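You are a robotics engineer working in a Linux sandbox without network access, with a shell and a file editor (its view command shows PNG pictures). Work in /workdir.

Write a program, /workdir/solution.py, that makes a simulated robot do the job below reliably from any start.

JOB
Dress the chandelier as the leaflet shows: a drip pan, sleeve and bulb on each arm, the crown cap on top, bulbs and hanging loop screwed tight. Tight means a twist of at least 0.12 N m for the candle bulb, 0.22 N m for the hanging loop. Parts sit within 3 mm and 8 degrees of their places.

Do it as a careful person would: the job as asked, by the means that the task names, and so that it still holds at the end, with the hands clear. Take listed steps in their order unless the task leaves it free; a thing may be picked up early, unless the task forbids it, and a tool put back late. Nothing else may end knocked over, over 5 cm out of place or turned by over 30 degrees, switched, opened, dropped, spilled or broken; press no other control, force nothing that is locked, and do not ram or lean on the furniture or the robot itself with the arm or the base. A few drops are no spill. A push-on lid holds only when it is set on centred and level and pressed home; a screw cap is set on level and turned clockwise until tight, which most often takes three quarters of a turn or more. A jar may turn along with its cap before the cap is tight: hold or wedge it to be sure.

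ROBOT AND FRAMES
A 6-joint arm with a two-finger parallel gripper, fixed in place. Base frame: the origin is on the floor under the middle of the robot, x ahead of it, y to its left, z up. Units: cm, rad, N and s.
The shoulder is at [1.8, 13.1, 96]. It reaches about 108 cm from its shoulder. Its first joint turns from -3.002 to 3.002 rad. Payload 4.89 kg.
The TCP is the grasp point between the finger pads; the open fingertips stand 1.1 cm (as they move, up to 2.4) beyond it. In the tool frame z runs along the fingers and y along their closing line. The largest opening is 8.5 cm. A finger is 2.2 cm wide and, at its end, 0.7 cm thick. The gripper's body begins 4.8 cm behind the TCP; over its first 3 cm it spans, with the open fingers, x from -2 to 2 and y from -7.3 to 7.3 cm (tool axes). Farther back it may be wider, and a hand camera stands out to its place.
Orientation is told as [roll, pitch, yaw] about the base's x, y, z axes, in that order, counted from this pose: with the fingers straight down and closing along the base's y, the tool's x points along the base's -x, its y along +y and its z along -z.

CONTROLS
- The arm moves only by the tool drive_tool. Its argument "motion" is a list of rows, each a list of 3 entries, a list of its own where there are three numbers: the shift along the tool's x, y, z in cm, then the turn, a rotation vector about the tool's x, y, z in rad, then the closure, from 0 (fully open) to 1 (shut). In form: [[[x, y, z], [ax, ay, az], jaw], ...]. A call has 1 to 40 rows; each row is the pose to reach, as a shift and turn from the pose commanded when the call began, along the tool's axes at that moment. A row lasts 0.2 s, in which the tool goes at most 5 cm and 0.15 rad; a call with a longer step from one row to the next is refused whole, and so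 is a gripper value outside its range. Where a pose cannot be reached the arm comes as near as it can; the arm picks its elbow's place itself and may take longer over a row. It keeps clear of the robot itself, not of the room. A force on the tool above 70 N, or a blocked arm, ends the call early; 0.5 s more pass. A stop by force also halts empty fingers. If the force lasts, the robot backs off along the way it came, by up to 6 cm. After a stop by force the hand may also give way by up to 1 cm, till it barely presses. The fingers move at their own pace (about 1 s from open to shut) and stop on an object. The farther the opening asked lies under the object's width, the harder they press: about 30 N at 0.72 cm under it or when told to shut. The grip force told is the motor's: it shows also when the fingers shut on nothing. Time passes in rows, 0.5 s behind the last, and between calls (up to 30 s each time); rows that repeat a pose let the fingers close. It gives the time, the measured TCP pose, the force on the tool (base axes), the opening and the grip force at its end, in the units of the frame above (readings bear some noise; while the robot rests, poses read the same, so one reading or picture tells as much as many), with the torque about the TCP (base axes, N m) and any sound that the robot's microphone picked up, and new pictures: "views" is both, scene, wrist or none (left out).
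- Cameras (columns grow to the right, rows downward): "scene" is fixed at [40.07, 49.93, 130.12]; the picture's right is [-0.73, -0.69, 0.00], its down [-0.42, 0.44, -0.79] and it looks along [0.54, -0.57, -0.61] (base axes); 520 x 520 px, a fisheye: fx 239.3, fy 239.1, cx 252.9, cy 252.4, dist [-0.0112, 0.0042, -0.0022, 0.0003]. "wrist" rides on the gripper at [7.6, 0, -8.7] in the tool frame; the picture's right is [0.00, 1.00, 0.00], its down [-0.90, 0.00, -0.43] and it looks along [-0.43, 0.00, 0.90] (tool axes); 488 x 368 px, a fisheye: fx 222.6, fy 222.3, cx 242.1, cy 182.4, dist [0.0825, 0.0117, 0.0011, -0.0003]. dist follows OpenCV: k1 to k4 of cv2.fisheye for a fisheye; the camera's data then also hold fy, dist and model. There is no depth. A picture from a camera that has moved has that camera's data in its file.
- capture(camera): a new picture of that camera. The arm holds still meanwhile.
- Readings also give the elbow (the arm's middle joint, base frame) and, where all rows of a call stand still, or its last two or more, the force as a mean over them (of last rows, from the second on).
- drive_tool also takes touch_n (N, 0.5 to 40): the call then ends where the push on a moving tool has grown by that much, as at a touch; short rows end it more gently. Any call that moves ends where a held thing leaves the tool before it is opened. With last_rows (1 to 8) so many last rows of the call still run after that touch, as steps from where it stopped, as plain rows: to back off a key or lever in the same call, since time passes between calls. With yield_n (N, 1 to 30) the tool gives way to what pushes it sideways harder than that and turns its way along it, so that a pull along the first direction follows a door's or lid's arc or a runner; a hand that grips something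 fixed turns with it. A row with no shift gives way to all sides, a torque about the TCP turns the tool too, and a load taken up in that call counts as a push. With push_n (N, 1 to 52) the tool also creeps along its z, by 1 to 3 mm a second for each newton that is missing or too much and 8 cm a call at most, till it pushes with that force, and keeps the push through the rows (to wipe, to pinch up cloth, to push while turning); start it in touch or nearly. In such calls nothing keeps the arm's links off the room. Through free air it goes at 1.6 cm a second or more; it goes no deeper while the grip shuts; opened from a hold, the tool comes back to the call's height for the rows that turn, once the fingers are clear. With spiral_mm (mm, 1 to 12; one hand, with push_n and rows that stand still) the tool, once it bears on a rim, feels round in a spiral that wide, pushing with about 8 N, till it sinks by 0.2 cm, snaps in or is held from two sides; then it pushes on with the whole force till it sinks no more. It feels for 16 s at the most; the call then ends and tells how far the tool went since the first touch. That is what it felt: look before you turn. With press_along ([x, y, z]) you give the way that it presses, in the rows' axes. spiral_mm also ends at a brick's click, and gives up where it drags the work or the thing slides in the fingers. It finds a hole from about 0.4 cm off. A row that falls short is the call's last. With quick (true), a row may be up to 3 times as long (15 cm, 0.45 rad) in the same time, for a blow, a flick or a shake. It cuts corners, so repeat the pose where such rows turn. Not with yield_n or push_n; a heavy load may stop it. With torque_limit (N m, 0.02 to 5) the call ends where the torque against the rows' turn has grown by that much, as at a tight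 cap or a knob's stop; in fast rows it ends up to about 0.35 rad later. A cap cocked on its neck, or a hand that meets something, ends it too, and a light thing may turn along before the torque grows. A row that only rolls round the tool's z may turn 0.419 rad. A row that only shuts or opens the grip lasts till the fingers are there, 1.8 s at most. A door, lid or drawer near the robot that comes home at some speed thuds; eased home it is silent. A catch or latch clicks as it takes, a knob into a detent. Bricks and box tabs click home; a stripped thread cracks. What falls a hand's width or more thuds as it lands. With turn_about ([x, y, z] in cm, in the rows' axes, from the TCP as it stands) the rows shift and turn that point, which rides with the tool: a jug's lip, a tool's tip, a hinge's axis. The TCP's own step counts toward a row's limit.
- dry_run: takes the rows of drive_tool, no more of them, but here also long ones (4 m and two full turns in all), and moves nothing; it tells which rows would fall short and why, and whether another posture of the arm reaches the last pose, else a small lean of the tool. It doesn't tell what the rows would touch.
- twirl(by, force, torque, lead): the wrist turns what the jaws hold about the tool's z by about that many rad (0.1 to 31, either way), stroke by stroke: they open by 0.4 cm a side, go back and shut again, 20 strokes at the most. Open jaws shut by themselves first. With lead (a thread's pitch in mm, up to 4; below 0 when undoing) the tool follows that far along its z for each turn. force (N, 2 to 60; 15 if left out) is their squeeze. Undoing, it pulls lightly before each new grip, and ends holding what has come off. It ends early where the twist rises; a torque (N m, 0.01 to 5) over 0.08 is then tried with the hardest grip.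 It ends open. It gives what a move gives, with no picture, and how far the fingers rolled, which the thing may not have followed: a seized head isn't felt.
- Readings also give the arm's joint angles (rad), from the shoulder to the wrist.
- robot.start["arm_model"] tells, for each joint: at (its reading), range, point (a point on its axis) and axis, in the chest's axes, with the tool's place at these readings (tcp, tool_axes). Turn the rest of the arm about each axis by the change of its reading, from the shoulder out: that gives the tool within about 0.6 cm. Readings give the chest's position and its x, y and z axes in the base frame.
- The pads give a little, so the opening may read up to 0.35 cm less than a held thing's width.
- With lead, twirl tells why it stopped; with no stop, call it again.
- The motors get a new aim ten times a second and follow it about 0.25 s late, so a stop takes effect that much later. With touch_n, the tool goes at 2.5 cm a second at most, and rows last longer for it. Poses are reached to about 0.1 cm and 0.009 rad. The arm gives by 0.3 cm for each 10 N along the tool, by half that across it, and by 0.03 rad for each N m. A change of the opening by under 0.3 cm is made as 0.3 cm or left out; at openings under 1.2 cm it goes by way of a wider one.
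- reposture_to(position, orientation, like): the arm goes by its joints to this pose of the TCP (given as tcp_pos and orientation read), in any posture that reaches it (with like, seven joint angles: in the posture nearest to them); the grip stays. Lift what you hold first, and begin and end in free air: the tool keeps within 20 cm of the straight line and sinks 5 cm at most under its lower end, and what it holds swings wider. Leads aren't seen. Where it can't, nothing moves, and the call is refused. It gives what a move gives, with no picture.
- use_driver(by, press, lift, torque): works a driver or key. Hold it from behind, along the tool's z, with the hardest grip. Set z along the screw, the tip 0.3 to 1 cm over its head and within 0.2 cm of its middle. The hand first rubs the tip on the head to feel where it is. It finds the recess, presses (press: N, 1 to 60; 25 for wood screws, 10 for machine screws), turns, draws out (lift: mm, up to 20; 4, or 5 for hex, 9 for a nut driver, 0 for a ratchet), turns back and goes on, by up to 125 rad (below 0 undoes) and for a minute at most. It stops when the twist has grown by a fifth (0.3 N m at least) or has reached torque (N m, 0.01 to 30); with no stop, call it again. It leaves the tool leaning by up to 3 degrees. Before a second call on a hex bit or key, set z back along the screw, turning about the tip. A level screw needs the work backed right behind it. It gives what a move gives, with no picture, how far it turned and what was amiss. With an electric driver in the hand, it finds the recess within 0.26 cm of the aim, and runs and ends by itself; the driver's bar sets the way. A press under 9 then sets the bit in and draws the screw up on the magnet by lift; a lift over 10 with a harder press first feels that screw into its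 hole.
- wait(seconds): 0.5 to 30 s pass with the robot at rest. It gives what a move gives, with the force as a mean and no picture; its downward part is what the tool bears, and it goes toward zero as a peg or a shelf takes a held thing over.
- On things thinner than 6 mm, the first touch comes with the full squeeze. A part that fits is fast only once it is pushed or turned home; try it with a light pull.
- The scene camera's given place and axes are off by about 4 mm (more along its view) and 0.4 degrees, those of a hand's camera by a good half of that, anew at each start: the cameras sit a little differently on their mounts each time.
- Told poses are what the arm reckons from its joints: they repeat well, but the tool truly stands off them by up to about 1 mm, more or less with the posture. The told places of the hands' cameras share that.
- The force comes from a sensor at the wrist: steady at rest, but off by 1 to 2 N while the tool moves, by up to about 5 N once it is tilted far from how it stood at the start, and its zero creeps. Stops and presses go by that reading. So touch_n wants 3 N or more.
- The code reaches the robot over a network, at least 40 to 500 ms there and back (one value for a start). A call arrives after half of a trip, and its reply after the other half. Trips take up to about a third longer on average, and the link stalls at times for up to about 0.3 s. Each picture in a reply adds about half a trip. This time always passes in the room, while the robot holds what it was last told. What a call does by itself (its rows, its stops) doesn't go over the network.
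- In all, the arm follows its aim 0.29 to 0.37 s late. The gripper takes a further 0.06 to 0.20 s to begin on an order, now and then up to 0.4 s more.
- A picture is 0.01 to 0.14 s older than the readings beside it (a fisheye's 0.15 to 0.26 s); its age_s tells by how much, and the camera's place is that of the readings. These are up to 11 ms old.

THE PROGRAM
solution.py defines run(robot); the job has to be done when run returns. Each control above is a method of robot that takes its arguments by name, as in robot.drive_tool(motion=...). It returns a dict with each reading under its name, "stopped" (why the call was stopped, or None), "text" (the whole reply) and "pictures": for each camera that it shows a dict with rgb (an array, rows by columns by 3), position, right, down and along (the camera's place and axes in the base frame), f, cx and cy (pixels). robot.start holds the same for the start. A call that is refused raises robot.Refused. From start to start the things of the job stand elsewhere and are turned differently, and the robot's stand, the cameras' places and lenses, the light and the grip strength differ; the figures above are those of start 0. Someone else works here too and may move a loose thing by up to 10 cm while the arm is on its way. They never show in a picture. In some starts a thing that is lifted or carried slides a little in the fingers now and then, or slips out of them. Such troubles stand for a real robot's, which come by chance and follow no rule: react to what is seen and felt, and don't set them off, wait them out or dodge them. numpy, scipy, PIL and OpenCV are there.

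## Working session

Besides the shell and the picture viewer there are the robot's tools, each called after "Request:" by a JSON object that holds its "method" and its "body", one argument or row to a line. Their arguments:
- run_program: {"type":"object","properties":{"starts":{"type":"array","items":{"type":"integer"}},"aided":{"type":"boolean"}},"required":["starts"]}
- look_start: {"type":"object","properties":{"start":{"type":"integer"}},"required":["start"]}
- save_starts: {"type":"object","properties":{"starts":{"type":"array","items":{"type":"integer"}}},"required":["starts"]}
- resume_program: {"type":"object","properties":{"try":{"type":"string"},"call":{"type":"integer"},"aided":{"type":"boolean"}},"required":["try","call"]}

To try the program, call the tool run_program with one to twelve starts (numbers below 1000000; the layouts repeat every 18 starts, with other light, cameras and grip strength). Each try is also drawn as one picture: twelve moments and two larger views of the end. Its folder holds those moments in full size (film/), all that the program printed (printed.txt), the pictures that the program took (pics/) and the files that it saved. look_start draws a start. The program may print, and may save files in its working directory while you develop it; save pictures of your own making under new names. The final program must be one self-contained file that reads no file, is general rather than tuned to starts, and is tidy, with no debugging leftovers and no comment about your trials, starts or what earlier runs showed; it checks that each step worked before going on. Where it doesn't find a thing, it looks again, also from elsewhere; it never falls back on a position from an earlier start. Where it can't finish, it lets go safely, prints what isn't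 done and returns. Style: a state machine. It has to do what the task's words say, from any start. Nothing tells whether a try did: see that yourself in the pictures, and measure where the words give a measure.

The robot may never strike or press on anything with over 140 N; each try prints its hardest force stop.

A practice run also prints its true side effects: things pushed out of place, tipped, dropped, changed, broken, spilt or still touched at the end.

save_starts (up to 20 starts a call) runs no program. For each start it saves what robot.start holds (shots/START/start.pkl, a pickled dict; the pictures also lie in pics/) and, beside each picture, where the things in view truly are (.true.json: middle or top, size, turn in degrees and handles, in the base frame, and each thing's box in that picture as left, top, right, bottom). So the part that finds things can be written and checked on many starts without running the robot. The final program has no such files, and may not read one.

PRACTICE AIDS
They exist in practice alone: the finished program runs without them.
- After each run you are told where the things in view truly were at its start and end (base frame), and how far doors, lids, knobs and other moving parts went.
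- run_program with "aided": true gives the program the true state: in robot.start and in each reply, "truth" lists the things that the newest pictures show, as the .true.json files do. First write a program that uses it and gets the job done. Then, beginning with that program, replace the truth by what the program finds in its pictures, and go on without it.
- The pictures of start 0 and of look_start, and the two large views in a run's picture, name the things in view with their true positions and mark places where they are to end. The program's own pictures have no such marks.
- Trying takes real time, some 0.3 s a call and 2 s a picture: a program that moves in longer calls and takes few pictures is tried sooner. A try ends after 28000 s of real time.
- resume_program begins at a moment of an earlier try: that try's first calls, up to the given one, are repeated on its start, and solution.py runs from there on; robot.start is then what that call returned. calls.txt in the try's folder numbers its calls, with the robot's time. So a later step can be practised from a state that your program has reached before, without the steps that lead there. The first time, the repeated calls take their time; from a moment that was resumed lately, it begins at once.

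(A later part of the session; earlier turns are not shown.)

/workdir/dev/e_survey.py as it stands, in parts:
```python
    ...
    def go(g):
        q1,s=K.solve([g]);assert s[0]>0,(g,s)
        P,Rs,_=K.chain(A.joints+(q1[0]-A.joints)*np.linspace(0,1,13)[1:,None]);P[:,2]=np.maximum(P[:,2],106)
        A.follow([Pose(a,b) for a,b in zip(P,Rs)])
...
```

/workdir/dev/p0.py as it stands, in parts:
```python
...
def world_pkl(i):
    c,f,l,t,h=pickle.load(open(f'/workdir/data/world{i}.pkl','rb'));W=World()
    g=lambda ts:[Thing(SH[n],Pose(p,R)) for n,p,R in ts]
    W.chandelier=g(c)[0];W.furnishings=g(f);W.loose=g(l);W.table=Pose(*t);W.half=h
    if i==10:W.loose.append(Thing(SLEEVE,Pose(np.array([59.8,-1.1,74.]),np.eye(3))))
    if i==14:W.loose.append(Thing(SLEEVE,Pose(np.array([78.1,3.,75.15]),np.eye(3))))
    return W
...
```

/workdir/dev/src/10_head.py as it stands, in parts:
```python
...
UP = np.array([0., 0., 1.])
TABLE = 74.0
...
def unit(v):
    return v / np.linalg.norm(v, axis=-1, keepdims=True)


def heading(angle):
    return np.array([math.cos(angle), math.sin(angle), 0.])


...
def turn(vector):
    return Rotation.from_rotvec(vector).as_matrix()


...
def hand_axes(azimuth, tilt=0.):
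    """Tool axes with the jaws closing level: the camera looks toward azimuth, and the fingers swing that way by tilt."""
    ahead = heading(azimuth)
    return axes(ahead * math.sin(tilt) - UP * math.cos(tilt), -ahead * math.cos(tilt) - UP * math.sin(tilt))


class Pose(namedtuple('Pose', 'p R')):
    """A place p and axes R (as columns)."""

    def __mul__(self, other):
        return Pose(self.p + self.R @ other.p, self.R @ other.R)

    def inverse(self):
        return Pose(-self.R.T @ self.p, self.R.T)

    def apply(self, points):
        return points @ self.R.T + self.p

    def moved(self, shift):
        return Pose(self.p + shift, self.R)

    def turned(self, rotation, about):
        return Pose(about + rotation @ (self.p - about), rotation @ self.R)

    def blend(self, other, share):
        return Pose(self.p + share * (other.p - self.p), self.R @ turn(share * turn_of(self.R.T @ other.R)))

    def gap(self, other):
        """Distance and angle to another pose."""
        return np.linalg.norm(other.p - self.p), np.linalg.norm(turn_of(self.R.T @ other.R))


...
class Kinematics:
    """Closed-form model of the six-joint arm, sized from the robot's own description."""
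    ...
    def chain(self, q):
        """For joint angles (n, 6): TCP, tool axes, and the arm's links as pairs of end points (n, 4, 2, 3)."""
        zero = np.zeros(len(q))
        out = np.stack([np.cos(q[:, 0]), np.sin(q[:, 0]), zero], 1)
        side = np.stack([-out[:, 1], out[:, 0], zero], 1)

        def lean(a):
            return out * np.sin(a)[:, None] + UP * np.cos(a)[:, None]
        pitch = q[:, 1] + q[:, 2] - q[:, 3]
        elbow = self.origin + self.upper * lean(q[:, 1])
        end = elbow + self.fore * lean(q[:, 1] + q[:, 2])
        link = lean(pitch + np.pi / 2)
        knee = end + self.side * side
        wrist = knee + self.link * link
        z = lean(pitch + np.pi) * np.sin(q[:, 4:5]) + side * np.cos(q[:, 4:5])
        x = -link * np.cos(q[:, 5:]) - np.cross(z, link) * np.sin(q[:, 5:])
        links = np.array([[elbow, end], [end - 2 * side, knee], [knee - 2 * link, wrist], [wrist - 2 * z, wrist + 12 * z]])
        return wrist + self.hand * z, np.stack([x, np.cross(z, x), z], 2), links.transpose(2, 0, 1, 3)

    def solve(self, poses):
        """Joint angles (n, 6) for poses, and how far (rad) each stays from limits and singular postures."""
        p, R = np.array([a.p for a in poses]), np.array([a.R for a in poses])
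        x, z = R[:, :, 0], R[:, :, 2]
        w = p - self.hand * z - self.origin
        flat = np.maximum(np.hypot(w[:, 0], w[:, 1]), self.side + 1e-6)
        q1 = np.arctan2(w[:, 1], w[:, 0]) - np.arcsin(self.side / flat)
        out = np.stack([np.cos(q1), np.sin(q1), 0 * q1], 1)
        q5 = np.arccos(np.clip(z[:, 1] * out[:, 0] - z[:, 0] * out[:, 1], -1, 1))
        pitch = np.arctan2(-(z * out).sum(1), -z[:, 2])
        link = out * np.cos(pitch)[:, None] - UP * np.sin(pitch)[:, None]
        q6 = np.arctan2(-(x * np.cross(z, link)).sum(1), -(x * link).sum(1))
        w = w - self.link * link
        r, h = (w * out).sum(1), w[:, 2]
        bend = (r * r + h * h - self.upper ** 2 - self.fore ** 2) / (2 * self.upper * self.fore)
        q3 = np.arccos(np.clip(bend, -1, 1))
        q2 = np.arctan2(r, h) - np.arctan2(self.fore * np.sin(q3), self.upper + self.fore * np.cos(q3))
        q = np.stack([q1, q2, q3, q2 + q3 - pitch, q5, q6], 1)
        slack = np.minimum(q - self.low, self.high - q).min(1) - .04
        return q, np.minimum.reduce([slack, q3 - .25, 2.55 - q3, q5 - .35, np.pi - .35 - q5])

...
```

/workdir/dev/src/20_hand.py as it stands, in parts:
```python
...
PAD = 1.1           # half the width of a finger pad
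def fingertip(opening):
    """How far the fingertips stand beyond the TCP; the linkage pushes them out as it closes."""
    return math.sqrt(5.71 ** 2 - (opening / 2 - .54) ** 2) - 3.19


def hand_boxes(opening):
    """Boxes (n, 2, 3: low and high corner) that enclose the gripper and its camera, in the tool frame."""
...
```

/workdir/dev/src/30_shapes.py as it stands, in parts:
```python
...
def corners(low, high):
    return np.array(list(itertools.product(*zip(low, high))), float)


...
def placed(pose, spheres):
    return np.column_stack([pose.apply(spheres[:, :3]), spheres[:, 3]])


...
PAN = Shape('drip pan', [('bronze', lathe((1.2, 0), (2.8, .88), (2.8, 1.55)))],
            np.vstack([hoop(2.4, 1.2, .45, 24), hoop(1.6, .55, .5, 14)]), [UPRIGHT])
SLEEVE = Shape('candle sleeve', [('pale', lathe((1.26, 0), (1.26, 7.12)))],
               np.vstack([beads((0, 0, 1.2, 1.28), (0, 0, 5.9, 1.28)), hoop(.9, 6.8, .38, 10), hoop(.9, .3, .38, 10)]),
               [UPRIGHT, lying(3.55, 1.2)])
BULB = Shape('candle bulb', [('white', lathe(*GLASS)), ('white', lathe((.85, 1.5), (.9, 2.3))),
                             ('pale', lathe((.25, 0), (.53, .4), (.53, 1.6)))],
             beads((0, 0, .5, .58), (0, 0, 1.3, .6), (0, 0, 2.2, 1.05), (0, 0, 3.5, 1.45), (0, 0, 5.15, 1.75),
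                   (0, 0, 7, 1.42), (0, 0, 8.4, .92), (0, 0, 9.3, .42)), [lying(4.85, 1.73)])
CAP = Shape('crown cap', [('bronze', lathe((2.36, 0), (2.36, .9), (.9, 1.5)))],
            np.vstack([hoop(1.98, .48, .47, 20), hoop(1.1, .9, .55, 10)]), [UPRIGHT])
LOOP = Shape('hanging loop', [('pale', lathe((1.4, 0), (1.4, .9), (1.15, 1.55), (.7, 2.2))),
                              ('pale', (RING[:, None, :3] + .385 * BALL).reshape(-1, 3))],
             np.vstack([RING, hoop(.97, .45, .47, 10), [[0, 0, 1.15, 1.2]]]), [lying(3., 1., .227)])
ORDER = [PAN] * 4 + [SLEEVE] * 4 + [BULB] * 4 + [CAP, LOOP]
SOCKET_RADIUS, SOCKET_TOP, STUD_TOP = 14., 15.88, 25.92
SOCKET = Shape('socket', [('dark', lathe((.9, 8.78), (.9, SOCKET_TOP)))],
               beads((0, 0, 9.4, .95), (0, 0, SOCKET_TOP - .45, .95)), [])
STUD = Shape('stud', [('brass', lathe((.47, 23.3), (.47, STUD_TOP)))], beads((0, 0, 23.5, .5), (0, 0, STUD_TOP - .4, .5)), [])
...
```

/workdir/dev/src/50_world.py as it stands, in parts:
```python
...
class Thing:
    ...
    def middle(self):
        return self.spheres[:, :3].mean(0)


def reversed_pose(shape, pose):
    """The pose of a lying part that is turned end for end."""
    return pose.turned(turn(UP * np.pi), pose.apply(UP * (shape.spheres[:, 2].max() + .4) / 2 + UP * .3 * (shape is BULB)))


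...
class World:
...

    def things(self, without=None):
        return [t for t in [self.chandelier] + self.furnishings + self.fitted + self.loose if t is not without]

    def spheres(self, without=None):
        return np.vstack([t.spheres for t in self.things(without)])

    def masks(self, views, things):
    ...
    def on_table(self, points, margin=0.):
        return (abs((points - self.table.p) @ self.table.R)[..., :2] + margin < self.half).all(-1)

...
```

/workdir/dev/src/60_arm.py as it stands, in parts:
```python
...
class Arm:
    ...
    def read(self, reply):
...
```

View /workdir/dev/m.png

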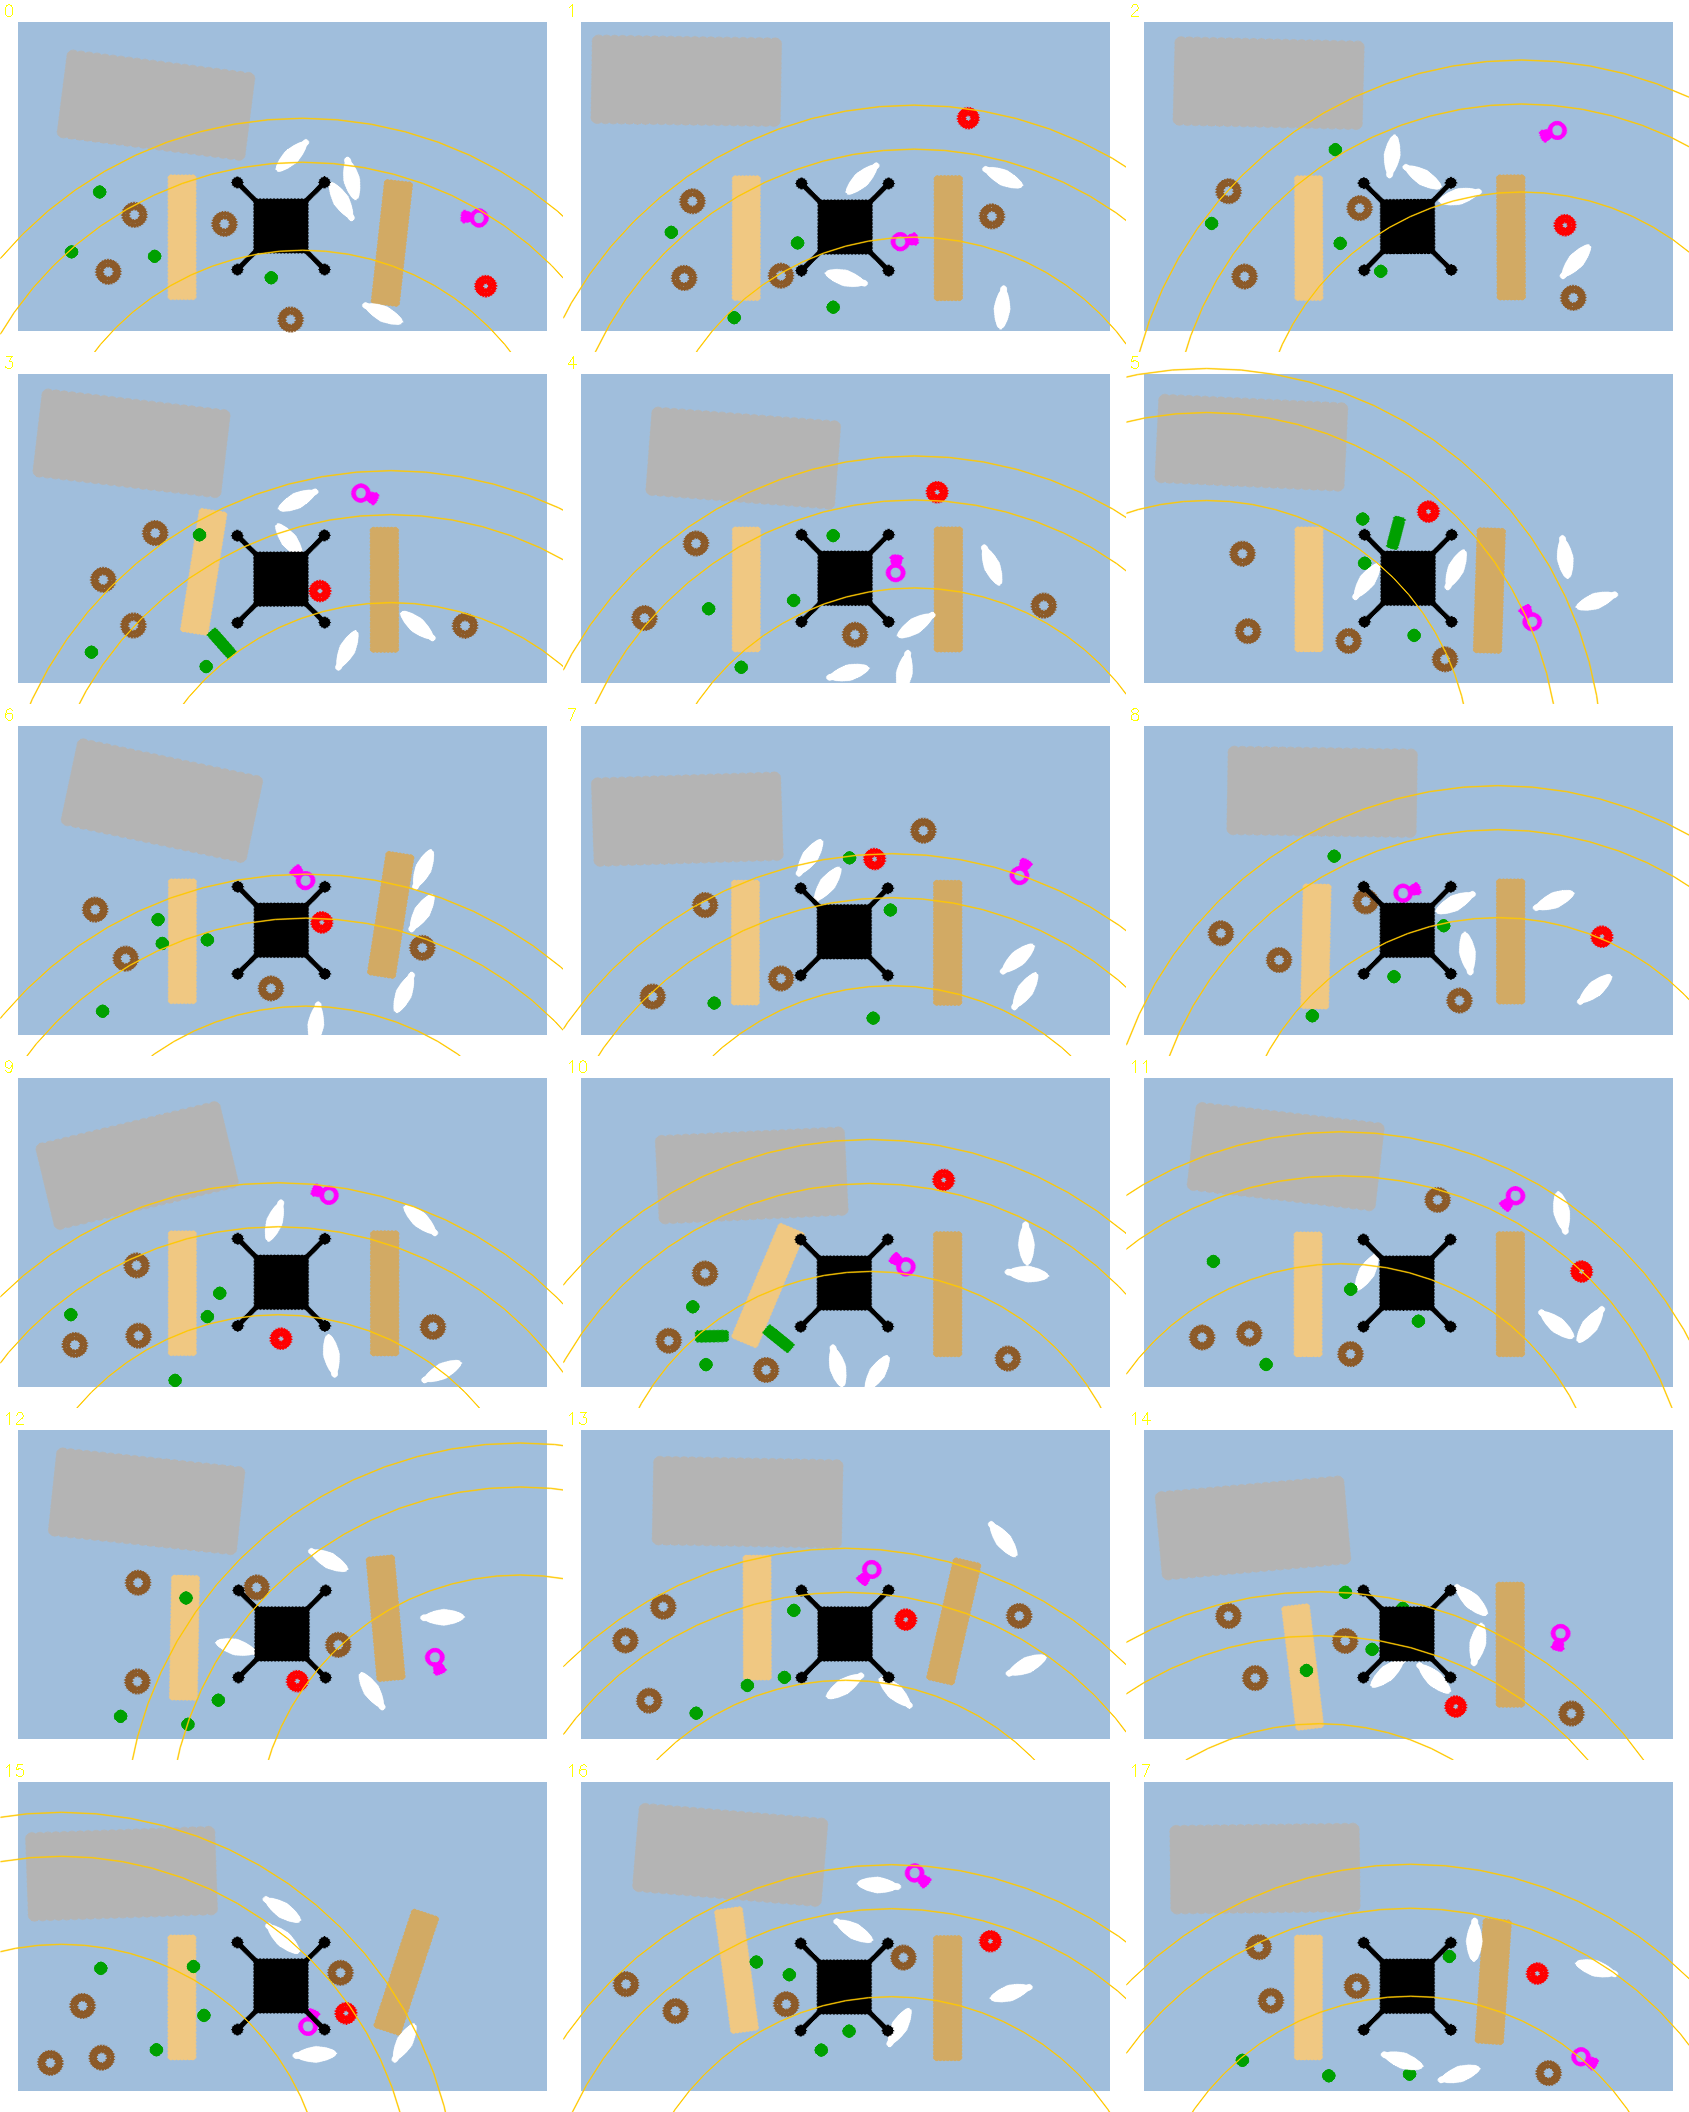

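```bash
cd /workdir/dev; cat base.py; sed -n '/^def run/,$p' ../runs/011_start11/solution.py; cat ../runs/010_start11/log.txt | cut -c1-200 | head -80
```

```text
import math, pickle
import numpy as np, cv2
from scipy.spatial.transform import Rotation as Rot
R0=np.diag([-1.,1.,-1.])
def rot_of(o): return Rot.from_euler('xyz',o).as_matrix()@R0
def ori_of(R): return Rot.from_matrix(R@R0).as_euler('xyz')
def frame(z,x):
    z=np.array(z,float);z/=np.linalg.norm(z);x=np.array(x,float);x-=z*(x@z);x/=np.linalg.norm(x)
    return np.column_stack([x,np.cross(z,x),z])
class Arm:
    def __init__(s,robot):
        s.r=robot;s.last=robot.start;s.p=np.array(s.last['tcp_pos'],float);s.R=rot_of(s.last['orientation']);s.jaw=0.;s.shots=[]
    def take(s,rep):
        s.last=rep;s.p=np.array(rep['tcp_pos'],float);s.R=rot_of(rep['orientation']);return rep
    def go(s,p=None,R=None,jaw=None,step=4.5,turn=.14,hold=1,**k):
        p=s.p if p is None else np.array(p,float);R=s.R if R is None else R
        if jaw is not None:s.jaw=jaw
        d=s.R.T@(p-s.p);w=Rot.from_matrix(s.R.T@R).as_rotvec()
        n=max(1,math.ceil(np.linalg.norm(d)/step),math.ceil(np.linalg.norm(w)/turn))
        if n+hold>40:
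            s.go(s.p+(p-s.p)/2,s.R@Rot.from_rotvec(w/2).as_matrix(),step=step,turn=turn,hold=0,**k)
            return s.go(p,R,step=step,turn=turn,hold=hold,**k)
        rows=[[list(map(float,d*i/n)),list(map(float,w*i/n)),s.jaw] for i in range(1,n+1)]
        rows+=[rows[-1]]*hold
        return s.take(s.r.drive_tool(motion=rows,**k))
    def snap(s,cam='wrist',tag=''):
        rep=s.r.capture(camera=cam);p=dict(rep['pictures'][cam]);p['tag']=tag;p['tcp']=s.p.copy();p['R']=s.R.copy();p['truth']=rep.get('truth');s.shots.append(p);return p
    def save(s):
        pickle.dump(s.shots,open('shots.pkl','wb'))
    def aim(s,target,dist,az,el):
        "camera at dist from target, looking along azimuth az, el below the horizon"
        a=np.array([math.cos(az)*math.cos(el),math.sin(az)*math.cos(el),-math.sin(el)])
        e=el+math.asin(.4313)
        z=np.array([math.cos(az)*math.cos(e),math.sin(az)*math.cos(e),-math.sin(e)])
        x=np.array([-math.cos(az)*math.sin(e),-math.sin(az)*math.sin(e),-math.cos(e)])
        R=frame(z,x);c=np.array(target)-a*dist
        return c-R@np.array([7.6,0,-8.7]),R
    def aim_up(s,target,dist,az,el):
        "the same, the camera above the fingers"
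        a=np.array([math.cos(az)*math.cos(el),math.sin(az)*math.cos(el),-math.sin(el)])
        e=el-math.asin(.4313)
        z=np.array([math.cos(az)*math.cos(e),math.sin(az)*math.cos(e),-math.sin(e)])
        x=np.array([math.cos(az)*math.sin(e),math.sin(az)*math.sin(e),math.cos(e)])
        R=frame(z,x);c=np.array(target)-a*dist
        return c-R@np.array([7.6,0,-8.7]),R
def tool(az,tilt=0.):
    "camera on the side opposite az; fingers tilted toward az"
    u=np.array([math.cos(az),math.sin(az),0]);z=np.array([0,0,-1.])*math.cos(tilt)+u*math.sin(tilt)
    return frame(z,-u*math.cos(tilt)-np.array([0,0,1.])*math.sin(tilt))
def show(tag,r):
    print(tag,r['clock'],r['tcp_pos'],'o',r['orientation'],'F',r['contact_force'],'T',r['torque'],'w',r['gripper_width'],r['gripper_force'],r['stopped'],{k:v for k,v in r.items() if k not in ('clock','tcp_pos','orientation','contact_force','torque','gripper_width','gripper_force','stopped','text','pictures','truth','joint angles','elbow','chest position','chest axes') and 'joints allow' not in k})
def jaw(w): return 1-w/8.5
def tr(r,name,near,d=8):
    for t in r.get('truth') or []:
        if name in t['name'] and np.hypot(t['centre'][0]-near[0],t['centre'][1]-near[1])<d: print('   truth',t['name'],t['centre'],t['yaw'],t['tilt'],{k:v for k,v in t.items() if k not in('name','centre','yaw','tilt','size','box','foot_top_z')})
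def run(robot):
    A=Arm(robot);Z=np.array([0,0,1.]);S=np.array([61.53,-15.02,0]);rad=math.radians;A.jaw=jaw(5.5)
    out=open('log.txt','w')
    def P(*a): print(*a,file=out,flush=True)
    def sh(tag,r,n='loop'): P(tag,r['tcp_pos'][2],round(math.degrees(r['orientation'][2])),'F',r['contact_force'],'T',r['torque'][2],r['gripper_width'],r['gripper_force'],(r['stopped'] or '')[:50],r.get('sound',''),[(t['centre'][2],t['yaw']) for t in r['truth'] if n in t['name']])
    def roll(by,dz=0,**k):
        n=math.ceil(abs(by)/.3)
        return A.take(robot.drive_tool(motion=[[[0,0,dz*i/n],[0,0,by*i/n],A.jaw] for i in list(range(1,n+1))+[n]],**k))
    z=104.8
    A.go(S+112*Z,tool(rad(83)));A.go(S+z*Z,tool(rad(83)))
    for k in range(22):
        r=A.go(S+z*Z,tool(rad(83)));r=A.go(jaw=1,hold=2)
        if k==0:sh('grip',r);A.snap()
        r=roll(math.pi,.05,torque_limit=.15);z-=.05;sh('turn',r)
        if r['stopped']:break
        A.go(jaw=jaw(5.5),hold=1);roll(-math.pi)
    for k in range(22):
        r=roll(.04 if k<10 else .12);sh('step',r)
        if r['joint angles'][6]>2.9:
            A.go(jaw=jaw(5.5),hold=1);roll(-math.pi);A.go(jaw=1,hold=2)
    print(r['text'])
    sh('open',A.go(jaw=jaw(5.5),hold=1));A.go(S+110*Z);A.snap()
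    A.save()
touch 53.0 [60.05, -67.99, 75.2] F [-0.3, 0.3, 1.4] T [-0.03, -0.05, 0.0] 8.47 0.0 stopped in row 24: the force on the tool changed b []
   more 54.3 [60.06, -68.01, 75.17] F [-0.1, 0.2, 4.2] T [0.0, -0.02, -0.09] 8.51 1.0  []
touch 61.6 [60.02, -67.99, 75.72] F [0.2, 0.3, 1.1] T [-0.04, 0.01, 0.0] 7.0 0.1 stopped in row 18: the force on the tool changed b []
   more 62.9 [60.01, -67.99, 75.71] F [-0.2, 0.4, 2.6] T [-0.04, -0.02, 0.01] 7.0 0.3  []
touch 69.7 [59.97, -68.0, 76.05] F [0.1, -0.1, 1.1] T [-0.04, 0.03, 0.0] 5.61 0.2 stopped in row 15: the force on the tool changed b []
   more 70.9 [59.97, -68.02, 76.05] F [-0.6, 1.0, 4.5] T [-0.06, -0.02, -0.02] 5.61 0.7  []
touch 77.0 [60.04, -67.95, 76.27] F [0.4, 0.0, 1.0] T [-0.03, 0.03, -0.03] 4.49 0.0 stopped in row 12: the force on the tool changed b []
   more 78.2 [60.06, -67.98, 76.27] F [-0.7, 1.4, 4.6] T [-0.09, -0.04, 0.03] 4.51 0.4  []
touch 84.1 [60.02, -67.99, 76.39] F [0.1, 0.1, 1.4] T [-0.03, -0.01, -0.01] 3.48 0.0 stopped in row 11: the force on the tool changed b []
   more 85.3 [60.04, -68.0, 76.39] F [0.6, -0.1, 3.1] T [-0.05, -0.03, 0.02] 3.48 0.4  []
touch 91.3 [60.04, -68.02, 76.47] F [-0.1, 0.0, 1.2] T [-0.01, -0.03, 0.02] 2.49 0.1 stopped in row 11: the force on the tool changed b []
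   more 92.5 [60.05, -68.05, 76.47] F [-0.2, 1.0, 4.5] T [-0.12, 0.0, 0.01] 2.49 0.0  []
touch 100.3 [60.03, -68.02, 76.56] F [-2.1, 1.0, -0.8] T [-0.1, -0.36, -0.03] 3.48 0.1 stopped in row 13: the force on the tool changed b []
at 105.9 [68.07, -58.63, 76.66] F [-2.2, 1.2, -1.5] T [-0.14, -0.35, -0.07] 4.6 0.1  [([66.7, -58.2, 75.0], -104.0, 103)]
grip 108.7 [68.07, -58.62, 76.66] F [-2.4, 1.6, -1.6] T [-0.16, -0.37, -0.08] 2.55 15.8  [([66.7, -58.2, 75.0], -103.0, 103)]
lift 111.6 [68.15, -58.38, 108.59] F [-2.4, 1.3, -2.9] T [-0.16, -0.45, -0.06] 2.55 16.0  [([66.8, -58.0, 106.9], -103.0, 103)]
over 121.2 [60.35, -15.07, 101.97] F [-2.9, 1.4, -4.3] T [0.05, -0.59, -0.14] 2.55 15.9  [([61.6, -15.0, 103.7], 85.0, 0)]
down 123.7 [60.28, -15.01, 100.91] F [-2.6, 1.7, -3.9] T [0.07, -0.64, -0.14] 2.55 15.9 stopped in row 8: the force on the tool changed by [([61.5, -15.0, 102.6], 83.0, 0)]
open 125.8 [60.37, -15.05, 100.89] F [-2.8, 1.5, -4.0] T [0.06, -0.65, -0.15] 4.99 0.0  [([61.5, -15.0, 102.6], 83.0, 0)]
away 127.3 [54.84, -14.99, 103.07] F [-2.3, 1.0, -4.4] T [0.06, -0.66, -0.09] 4.99 0.0  [([61.5, -15.0, 102.6], 83.0, 0)]
up 130.4 [61.46, -15.09, 112.09] F [0.2, 0.3, 0.3] T [-0.07, 0.02, -0.02] 4.99 0.0  [([61.5, -15.0, 102.6], 83.0, 0)]
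```

```bash
cd /workdir/dev; python3 - <<'E'
import re
p='src/10_head.py';s=open(p).read()
s=s.replace("from scipy.spatial.transform import Rotation\n","from scipy.spatial import cKDTree\nfrom scipy.spatial.transform import Rotation\n")
a=s.index("class Pose(");b=s.index("    def turned(")
s=s[:a]+'''class Pose(namedtuple('Pose', 'p R')):
    """A place p and axes R (as columns), or a whole array of them."""

    @staticmethod
    def stack(poses):
        return Pose(np.array([a.p for a in poses]), np.array([a.R for a in poses]))

    def at(self, index):
        return Pose(self.p[index], self.R[index])

    def __mul__(self, other):
        return Pose(self.p + (self.R @ other.p[..., None])[..., 0], self.R @ other.R)

    def inverse(self):
        return Pose(-self.R.T @ self.p, self.R.T)

    def apply(self, points):
        return points @ self.R.T + self.p

    def moved(self, shift):
        p = self.p + shift
        return Pose(p, np.broadcast_to(self.R, p.shape + (3,)).copy())

'''+s[b:]
s=s.replace('''        """Joint angles (n, 6) for poses, and how far (rad) each stays from limits and singular postures."""
        p, R = np.array([a.p for a in poses]), np.array([a.R for a in poses])
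''','''        """Joint angles (n, 6) for poses, and how far (rad) each stays from limits and singular postures."""
        p, R = poses.p.reshape(-1, 3), poses.R.reshape(-1, 3, 3)
''')
s=s.replace("return wrist + self.hand * z, np.stack([x, np.cross(z, x), z], 2), links.transpose(2, 0, 1, 3)","return Pose(wrist + self.hand * z, np.stack([x, np.cross(z, x), z], 2)), links.transpose(2, 0, 1, 3)")
s=s.replace('"""For joint angles (n, 6): TCP, tool axes, and the arm\'s links','"""For joint angles (n, 6): the tool\'s poses, and the arm\'s links')
open(p,'w').write(s)

p='src/30_shapes.py';s=open(p).read()
s+='''

# A grip closes across the part's axis at some height. Its pitch, in degrees, is the angle between fingers and axis,
# positive with the camera on the side that goes on first: the best one, and the least and greatest that hold.
Grip = namedtuple('Grip', 'height width best least most cost')
GRIPS = {PAN: [Grip(1.3, 5.55, 0, 0, 45, 0)],
         SLEEVE: [Grip(6., 2.5, 15, 0, 135, 0), Grip(4.4, 2.5, 45, 30, 135, .5)],
         BULB: [Grip(5.15, 3.45, 45, 0, 150, 0)],
         CAP: [Grip(.7, 4.7, 0, 0, 25, 0)],
         LOOP: [Grip(.7, 2.6, 68, 60, 150, 0), Grip(3.9, 4.15, 100, 90, 110, 4)]}

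# Heights of a part's origin above the table: where it meets its post, below which it is surely on, where it comes
# to rest, and where it ends. A threaded part also has a lead in cm per turn and the twist in N m that it is given.
Mount = namedtuple('Mount', 'post entry caught rest home lead twist')
MOUNTS = {PAN: Mount(SOCKET, SOCKET_TOP, 13., 8.8, 8.8, 0, 0),
          SLEEVE: Mount(SOCKET, SOCKET_TOP, 12.5, 9.15, 9.15, 0, 0),
          BULB: Mount(SOCKET, 16.27, 15.75, 15.55, 14.85, .25, .19),
          CAP: Mount(STUD, STUD_TOP, 23.9, 23.27, 23.27, 0, 0),
          LOOP: Mount(STUD, STUD_TOP, 25.78, 25.6, 24.7, .15, .38)}
'''
open(p,'w').write(s)

p='src/50_world.py';s=open(p).read()
s=s.replace('''    def things(self, without=None):
        return [t for t in [self.chandelier] + self.furnishings + self.fitted + self.loose if t is not without]

    def spheres(self, without=None):
        return np.vstack([t.spheres for t in self.things(without)])
''','''    def things(self, *without):
        return [t for t in [self.chandelier] + self.furnishings + self.fitted + self.loose if t and t not in without]

    def spheres(self, *without):
        return np.vstack([t.spheres for t in self.things(*without)] + [np.zeros((0, 4))])

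    def posts(self, shape):
        """The points on the table under the posts that still lack a part of this shape."""
        spots = [SOCKET_RADIUS * heading(i * np.pi / 2) for i in range(4)] if MOUNTS[shape].post is SOCKET else [np.zeros(3)]
        return [p for p in self.chandelier.pose.apply(np.array(spots))
                if not any(t.shape is shape and np.linalg.norm((t.pose.p - p)[:2]) < 3 for t in self.fitted)]
''')
open(p,'w').write(s)
E
cat > src/55_plan.py <<'E'
# ---------------------------------------------------------------- planning

class Space:
    """How far the arm, the hand and its load (spheres in the tool frame) stay clear of everything; and ways through it."""
    TIGHT, FREE, ROOMY = .2, 1.4, 2.

    def __init__(self, kinematics, world, *without):
        self.kinematics, self.world = kinematics, world
        self.spheres = world.spheres(*without)
        self.tree, self.radii = cKDTree(self.spheres[:, :3]), np.append(self.spheres[:, 3], 0)
        self.floor = TABLE if world.table else TABLE + 28

    def to_walls(self, points):
        """The distance to the wall behind the table and to what stands beside it."""
        if not self.world.table:
            return np.full(points.shape[:-1], self.ROOMY)
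        x, y, z = np.moveaxis((points - self.world.table.p) @ self.world.table.R, -1, 0)
        return np.minimum(self.world.half[1] - y, np.maximum(self.world.half[0] - abs(x), z - 16))

    def to_things(self, points, reach):
        distance, index = self.tree.query(points, 3, distance_upper_bound=reach + 2 * self.ROOMY)
        return (distance - self.radii[index]).min(-1)

    def hand_to_things(self, p, R, boxes):
        clear = np.full(len(p), self.ROOMY)
        centres = p - 4 * R[:, :, 2]
        near = self.spheres[((self.spheres[:, :3] > centres.min(0) - 17) & (self.spheres[:, :3] < centres.max(0) + 17)).all(1)]
        local = near[:, :3] @ R - p[:, None] @ R
        pose, sphere = np.nonzero((abs(local - (2, 0, -5.5)) < (11.5, 11, 11.5)).all(2))
        gaps = np.maximum(np.maximum(boxes[:, 0] - local[pose, sphere, None], local[pose, sphere, None] - boxes[:, 1]), 0)
        np.minimum.at(clear, pose, np.sqrt((gaps ** 2).sum(2).min(1)) - near[sphere, 3])
        return clear

    def clearance(self, poses, opening, load=None):
        """One figure for each pose; below zero where something touches or the arm cannot reach."""
        q, slack = self.kinematics.solve(poses)
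        result, boxes = np.full(len(q), -9.), hand_boxes(opening)
        points = np.array([corners(*box) for box in boxes]).reshape(-1, 3)
        reached = np.flatnonzero(slack > 0)
        for batch in (reached[i:i + 200] for i in range(0, len(reached), 200)):
            (p, R), links = self.kinematics.chain(q[batch])
            arm = np.linspace(links[:, :, 0], links[:, :, 1], 6, axis=2).reshape(len(p), -1, 3)
            hand = points @ R.swapaxes(1, 2) + p[:, None]
            lowest = hand[..., 2].min(1)
            clear = [self.hand_to_things(p, R, boxes), self.to_walls(hand).min(1),
                     hand[:, points[:, 2] < -3, 2].min(1) - self.floor - .5,
                     np.minimum.reduce([self.to_things(arm, 4.4), self.to_walls(arm), arm[..., 2] - self.floor]).min(1) - 4.4]
            if load is not None:
                held = load[:, :3] @ R.swapaxes(1, 2) + p[:, None]
                clear.append((self.to_things(held, 1.8) - load[:, 3]).min(1))
                lowest = np.minimum(lowest, (held[..., 2] - load[:, 3]).min(1) + .4)
            # The fingertips and the load may come close to the table, but do not count as free there.
            clear.append(np.interp(lowest - self.floor, (0, .12, 4, 6), (-1, .8, self.FREE, self.ROOMY)))
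            result[batch] = np.minimum.reduce(clear)
        return result.reshape(poses.p.shape[:-1])

    def way_out(self, pose, opening, load=None):
        """Straight legs that lead from a tight place into the open, without coming closer to anything; or None."""
        back, need = -pose.R[:, 2], min(self.TIGHT, self.clearance(pose, opening, load) - .04)
        lift = UP * (0. if load is None else .6)
        onward = unit(np.array([back, back + UP, UP] if load is None else [UP, back + UP, back]))
        sidesteps = [length * heading(a) for length in (1.5, 3.5, 6.5) for a in np.arange(12) * np.pi / 6]
        steps, shares = np.arange(0, 22, .5), np.linspace(0, 1, 10)[:, None]
        for sides in (np.zeros((1, 3)), np.array(sidesteps)):
            first = self.clearance(pose.moved(lift + shares * sides[:, None]), opening, load).min(1)
            sides, first = sides[first >= need], first[first >= need]
            clear = self.clearance(pose.moved(lift + sides[:, None, None] + steps[:, None] * onward[:, None]), opening, load)
            worst = np.minimum(np.minimum.accumulate(clear, 2), first[:, None, None])
            cost = (.04 * steps + .05 * np.arange(3)[:, None] + .05 * np.linalg.norm(sides, axis=1)[:, None, None]
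                    - 2 * np.minimum(worst, .8) - clear - np.minimum(clear, 1).cumsum(2) / (1 + 2 * steps))
            cost[(worst < need) | (clear < self.FREE) | (steps < 5)] = np.inf
            if np.isfinite(cost).any():
                i, j, k = np.unravel_index(cost.argmin(), cost.shape)
                return [pose.moved(s) for s in (lift, lift + sides[i], lift + sides[i] + steps[k] * onward[j])]
        return None

    def leg(self, a, b):
        """Poses along the straight line between two sets of joint angles."""
        n = 2 + int(abs(b - a) @ (90, 90, 60, 30, 30, 12) / 1.5)
        return self.kinematics.chain(np.linspace(a, b, n))[0]

    def route(self, start, goal, opening, load=None):
        """Legs in joint space from one pose to another that keep well clear, as arrays of poses; or None."""
        ends = Pose.stack([start, goal])
        (a, b), at_ends = self.kinematics.solve(ends)[0], self.clearance(ends, opening, load)

        def passable(one, other):
            poses = self.leg(one, other)
            away = np.linalg.norm(poses.p - ends.p[:, None], axis=2)
            need = np.minimum((at_ends[:, None] - .15 + .08 * away).min(0), self.FREE)
            if load is not None and not self.world.on_table(poses.p[away.min(0) > 12], -4).all():
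                return False
            return all((self.clearance(poses.at(part), opening, load) >= need[part]).all() for part in (np.s_[::6], np.s_[:]))

        def stops(end, q, shifts):
            poses = end.moved(shifts)
            free = self.kinematics.solve(poses)[0][self.clearance(poses, opening, load) > self.FREE]
            return [q] + list(itertools.islice((via for via in free if passable(q, via)), 8))

        if at_ends[1] < 0:
            return None
        if passable(a, b):
            return [self.leg(a, b)]
        inward = unit((self.kinematics.origin - ends.p) * (1, 1, 0))
        raised = [np.array([UP * up + way * pull for up in (7, 14, 22, 32) for pull in (0, 8, 20)]) for way in inward]
        scattered = np.random.default_rng(0).normal((0, 0, 14), (10, 10, 8), (60, 3))
        for shifts in (raised, (scattered, scattered)):
            ways = [np.array([a, out, down, b]) for out, down in itertools.product(*map(stops, (start, goal), (a, b), shifts))]
            for way in sorted(ways, key=lambda w: (abs(np.diff(w, axis=0)) @ (3, 3, 2, 1, 1, .3)).sum()):
                if passable(way[1], way[2]):
                    return [self.leg(one, other) for one, other in zip(way, way[1:]) if (one != other).any()]
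        return None


# A pick has the tool's pose and opening; a delivery has the tool's poses for looking, for hovering and for letting go.
Pick = namedtuple('Pick', 'cost thing part grip pitch pose opening')
Delivery = namedtuple('Delivery', 'cost spot look hover release')


class Planner:
    """Chooses how parts are taken, where they go, and how the hand turns them."""

    def __init__(self, kinematics, world):
        self.kinematics, self.world = kinematics, world

    def space(self, *without):
        return Space(self.kinematics, self.world, *without)

    def strain(self, poses, clearance):
        """The cost of a tight place and of an awkward posture."""
        slack = self.kinematics.solve(poses)[1].reshape(clearance.shape)
        cost = 4 * np.maximum(.8 - clearance, 0) + 4 * np.maximum(.2 - slack, 0) + .4 * (1 + poses.R[..., 2, 2])
        return np.where(clearance >= Space.TIGHT, cost, np.inf)

    def picks(self, thing, *without, fine=False):
        """All ways to close the fingers on a part without touching anything else, the best first."""
        space, found = self.space(*without), []
        lies = abs(thing.pose.R[2, 2]) < .7
        parts = [thing.pose] + [reversed_pose(SLEEVE, thing.pose)] * (thing.shape is SLEEVE and lies)
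        ground = (thing.spheres[:, 2] - thing.spheres[:, 3]).min()
        ground = TABLE if ground < TABLE + .5 else ground
        for part, grip in itertools.product(parts, GRIPS[thing.shape]):
            pitches = [p for p in range(-150, 151, 5 if fine or thing.shape is CAP else 10) if grip.least <= abs(p) <= grip.most]
            ways = np.array(list(itertools.product(range(0, 360, 5 if fine else 10), pitches, (0, -.6, .6)[:3 if fine else 1])))
            R = part.R @ np.array([hand_axes(math.radians(a), math.radians(b)) for a, b, _ in ways])
            x, y, z = R[:, 2].T
            contact = part.apply(UP * grip.height)
            across = np.clip(ways[:, 2] - .5 * x, -.7, .7)
            below = abs(x) * PAD + x * across + abs(y) * (grip.width / 2 + 1.3)
            bite = np.minimum((contact[2] - ground - .17 - below) / np.maximum(-z, .01), 1.2)
            poses = Pose(contact - across[:, None] * R[:, :, 0] - (fingertip(grip.width) - bite)[:, None] * R[:, :, 2], R)
            cost = grip.cost + abs(ways[:, 1] - grip.best) / 40 + 4 * abs(y) + 1.2 - bite + 2 * abs(ways[:, 2])
            sound = (bite > .2) & (z < -.3) & (abs(y) < (.2 if thing.shape is LOOP else .55))
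            poses, cost, pitch = poses.at(sound), cost[sound], ways[sound, 1]
            closed = self.space(thing, *without).clearance(poses, grip.width)
            for gap in (1.8, 1.):
                total = cost + self.strain(poses, np.minimum(closed, space.clearance(poses, grip.width + gap)))
                found += [Pick(total[i], thing, part, grip, pitch[i], poses.at(i), grip.width + gap)
                          for i in np.flatnonzero(np.isfinite(total))]
        return sorted(found, key=lambda pick: pick.cost)

    def leave(self, pick, *without):
        """The ways out of a pick with the empty hand and with the part, or None if one is lacking."""
        empty = self.space(*without).way_out(pick.pose, pick.opening)
        load = placed(pick.pose.inverse(), pick.thing.spheres)
        laden = empty and self.space(pick.thing, *without).way_out(pick.pose, pick.grip.width, load)
        return laden and (empty, laden)

    def deliveries(self, thing, held, width, spots):
        """Ways to put a part, held in this pose in the tool frame, on the posts over these spots; the best first."""
        space, mount, found = self.space(thing), MOUNTS[thing.shape], []
        load = placed(held, thing.shape.spheres)
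        turns = Pose(np.zeros((36, 3)), turn(np.outer(np.arange(36) * np.pi / 18, UP))) * held.inverse()
        ahead = unit(np.cross(turns.R[:, :, 1], UP))
        heights = np.append(mount.rest + np.arange(3) * .6, np.linspace(mount.rest, mount.entry + .8, 4))
        for spot in spots:
            poses = turns.moved(spot + heights[:, None, None] * UP)
            clear = np.minimum(space.clearance(poses, width), space.clearance(poses, width + 1.6))
            drops = np.arange(1 if mount.lead or thing.shape is CAP else 3)
            release = np.array([self.strain(poses.at(i), np.minimum(clear[i], clear[4:].min(0))) + .7 * i for i in drops])
            looks = poses.at(-1).moved(np.array([3.5, 1.5, 0])[:, None, None] * ahead + 1.8 * UP)
            look = self.strain(looks, space.clearance(looks, width, load) - .6) + np.array([0, .5, 1])[:, None]
            q = self.kinematics.solve(Pose.stack([poses.at(0), looks.at(0)]))[0].reshape(2, -1, 6)
            cost = np.where(abs(q[0] - q[1]).max(1) < 1.5, release.min(0) + look.min(0), np.inf)
            found += [Delivery(cost[i], spot, looks.at((look[:, i].argmin(), i)), poses.at((-1, i)), poses.at((release[:, i].argmin(), i)))
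                      for i in np.flatnonzero(np.isfinite(cost))]
        return sorted(found, key=lambda delivery: delivery.cost)

    def fetch(self, thing, fine=False):
        """The best pick from which a part can go straight onto the chandelier, or None."""
        best, tried = None, []
        for pick in self.picks(thing, fine=fine):
            if best and pick.cost >= best.cost or len(tried) > 30:
                break
            if tried.count((pick.grip, pick.pitch)) >= 3:
                continue
            tried.append((pick.grip, pick.pitch))
            held = pick.pose.inverse() * pick.part
            deliveries = self.deliveries(thing, held, pick.grip.width, self.world.posts(thing.shape))
            if not deliveries or self.leave(pick):
                tried += tried[-1:] * 2
                if deliveries and (not best or pick.cost + deliveries[0].cost < best.cost):
                    best = pick._replace(cost=pick.cost + deliveries[0].cost)
        return best
E
cat > p1.py <<'E'
from p0 import *
def kin(i):return Kinematics(pickle.load(open(f'/workdir/shots/{i}/start.pkl','rb')))
def sim(i):
    W=world_pkl(i);P=Planner(kin(i),W);t0=time.time();o=f'{i}:'
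    for shape in ORDER:
        c=[t for t in W.loose if t.shape is shape]
        ps=[p for p in (P.fetch(t) for t in c) if p] or [p for p in (P.fetch(t,True) for t in c) if p]
        if not ps:
            t=c[0];o+=f" [{shape.name.split()[1]} NONE picks={len(P.picks(t,fine=True))} at {t.middle.round(0)}]";spot=W.posts(shape)[0]
        else:
            p=min(ps,key=lambda p:p.cost);t=p.thing;d=P.deliveries(t,p.pose.inverse()*p.part,p.grip.width,W.posts(shape))[0];spot=d.spot
            e,l=P.leave(p);r=P.space(t).route(l[-1],d.look,p.grip.width,placed(p.pose.inverse(),t.spheres))
            o+=f" {shape.name.split()[1][0]}{p.pitch:.0f}/{p.cost:.1f}"+('' if r else 'NOROUTE')
        W.loose.remove(t);t.pose=Pose(spot+UP*MOUNTS[shape].home,np.eye(3));W.fitted.append(t)
    print(o,f'{time.time()-t0:.0f}s',flush=True)
if __name__=='__main__':
    for i in eval(sys.argv[1]):sim(i)
E
export OMP_NUM_THREADS=1 OPENBLAS_NUM_THREADS=1; timeout 550 python3 p1.py 'range(0,18,2)' > o1.txt 2>&1 & timeout 550 python3 p1.py 'range(1,18,2)' > o2.txt 2>&1; wait; cat o1.txt o2.txt
```

```text
Traceback (most recent call last):
  File "/workdir/dev/p1.py", line 17, in <module>
    for i in eval(sys.argv[1]):sim(i)
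                               ~~~^^^
  File "/workdir/dev/p1.py", line 7, in sim
    ps=[p for p in (P.fetch(t) for t in c) if p] or [p for p in (P.fetch(t,True) for t in c) if p]
                   ^^^^^^^^^^^^^^^^^^^^^^^
  File "/workdir/dev/p1.py", line 7, in <genexpr>
    ps=[p for p in (P.fetch(t) for t in c) if p] or [p for p in (P.fetch(t,True) for t in c) if p]
                    ~~~~~~~^^^
  File "/workdir/dev/src/55_plan.py", line 192, in fetch
    for pick in self.picks(thing, fine=fine):
                ~~~~~~~~~~^^^^^^^^^^^^^^^^^^
  File "/workdir/dev/src/55_plan.py", line 139, in picks
    parts = [thing.pose] + [reversed_pose(SLEEVE, thing.pose)] * (thing.shape is SLEEVE and lies)
                           ~~~~~~~~~~~~~~~~~~~~~~~~~~~~~~~~~~~~^~~~~~~~~~~~~~~~~~~~~~~~~~~~~~~~~~
TypeError: can't multiply sequence by non-int of type 'numpy.bool'
Traceback (most recent call last):
  File "/workdir/dev/p1.py", line 17, in <module>
    for i in eval(sys.argv[1]):sim(i)
                               ~~~^^^
  File "/workdir/dev/p1.py", line 7, in sim
    ps=[p for p in (P.fetch(t) for t in c) if p] or [p for p in (P.fetch(t,True) for t in c) if p]
                   ^^^^^^^^^^^^^^^^^^^^^^^
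  File "/workdir/dev/p1.py", line 7, in <genexpr>
    ps=[p for p in (P.fetch(t) for t in c) if p] or [p for p in (P.fetch(t,True) for t in c) if p]
                    ~~~~~~~^^^
  File "/workdir/dev/src/55_plan.py", line 192, in fetch
    for pick in self.picks(thing, fine=fine):
                ~~~~~~~~~~^^^^^^^^^^^^^^^^^^
  File "/workdir/dev/src/55_plan.py", line 139, in picks
    parts = [thing.pose] + [reversed_pose(SLEEVE, thing.pose)] * (thing.shape is SLEEVE and lies)
                           ~~~~~~~~~~~~~~~~~~~~~~~~~~~~~~~~~~~~^~~~~~~~~~~~~~~~~~~~~~~~~~~~~~~~~~
TypeError: can't multiply sequence by non-int of type 'numpy.bool'
```

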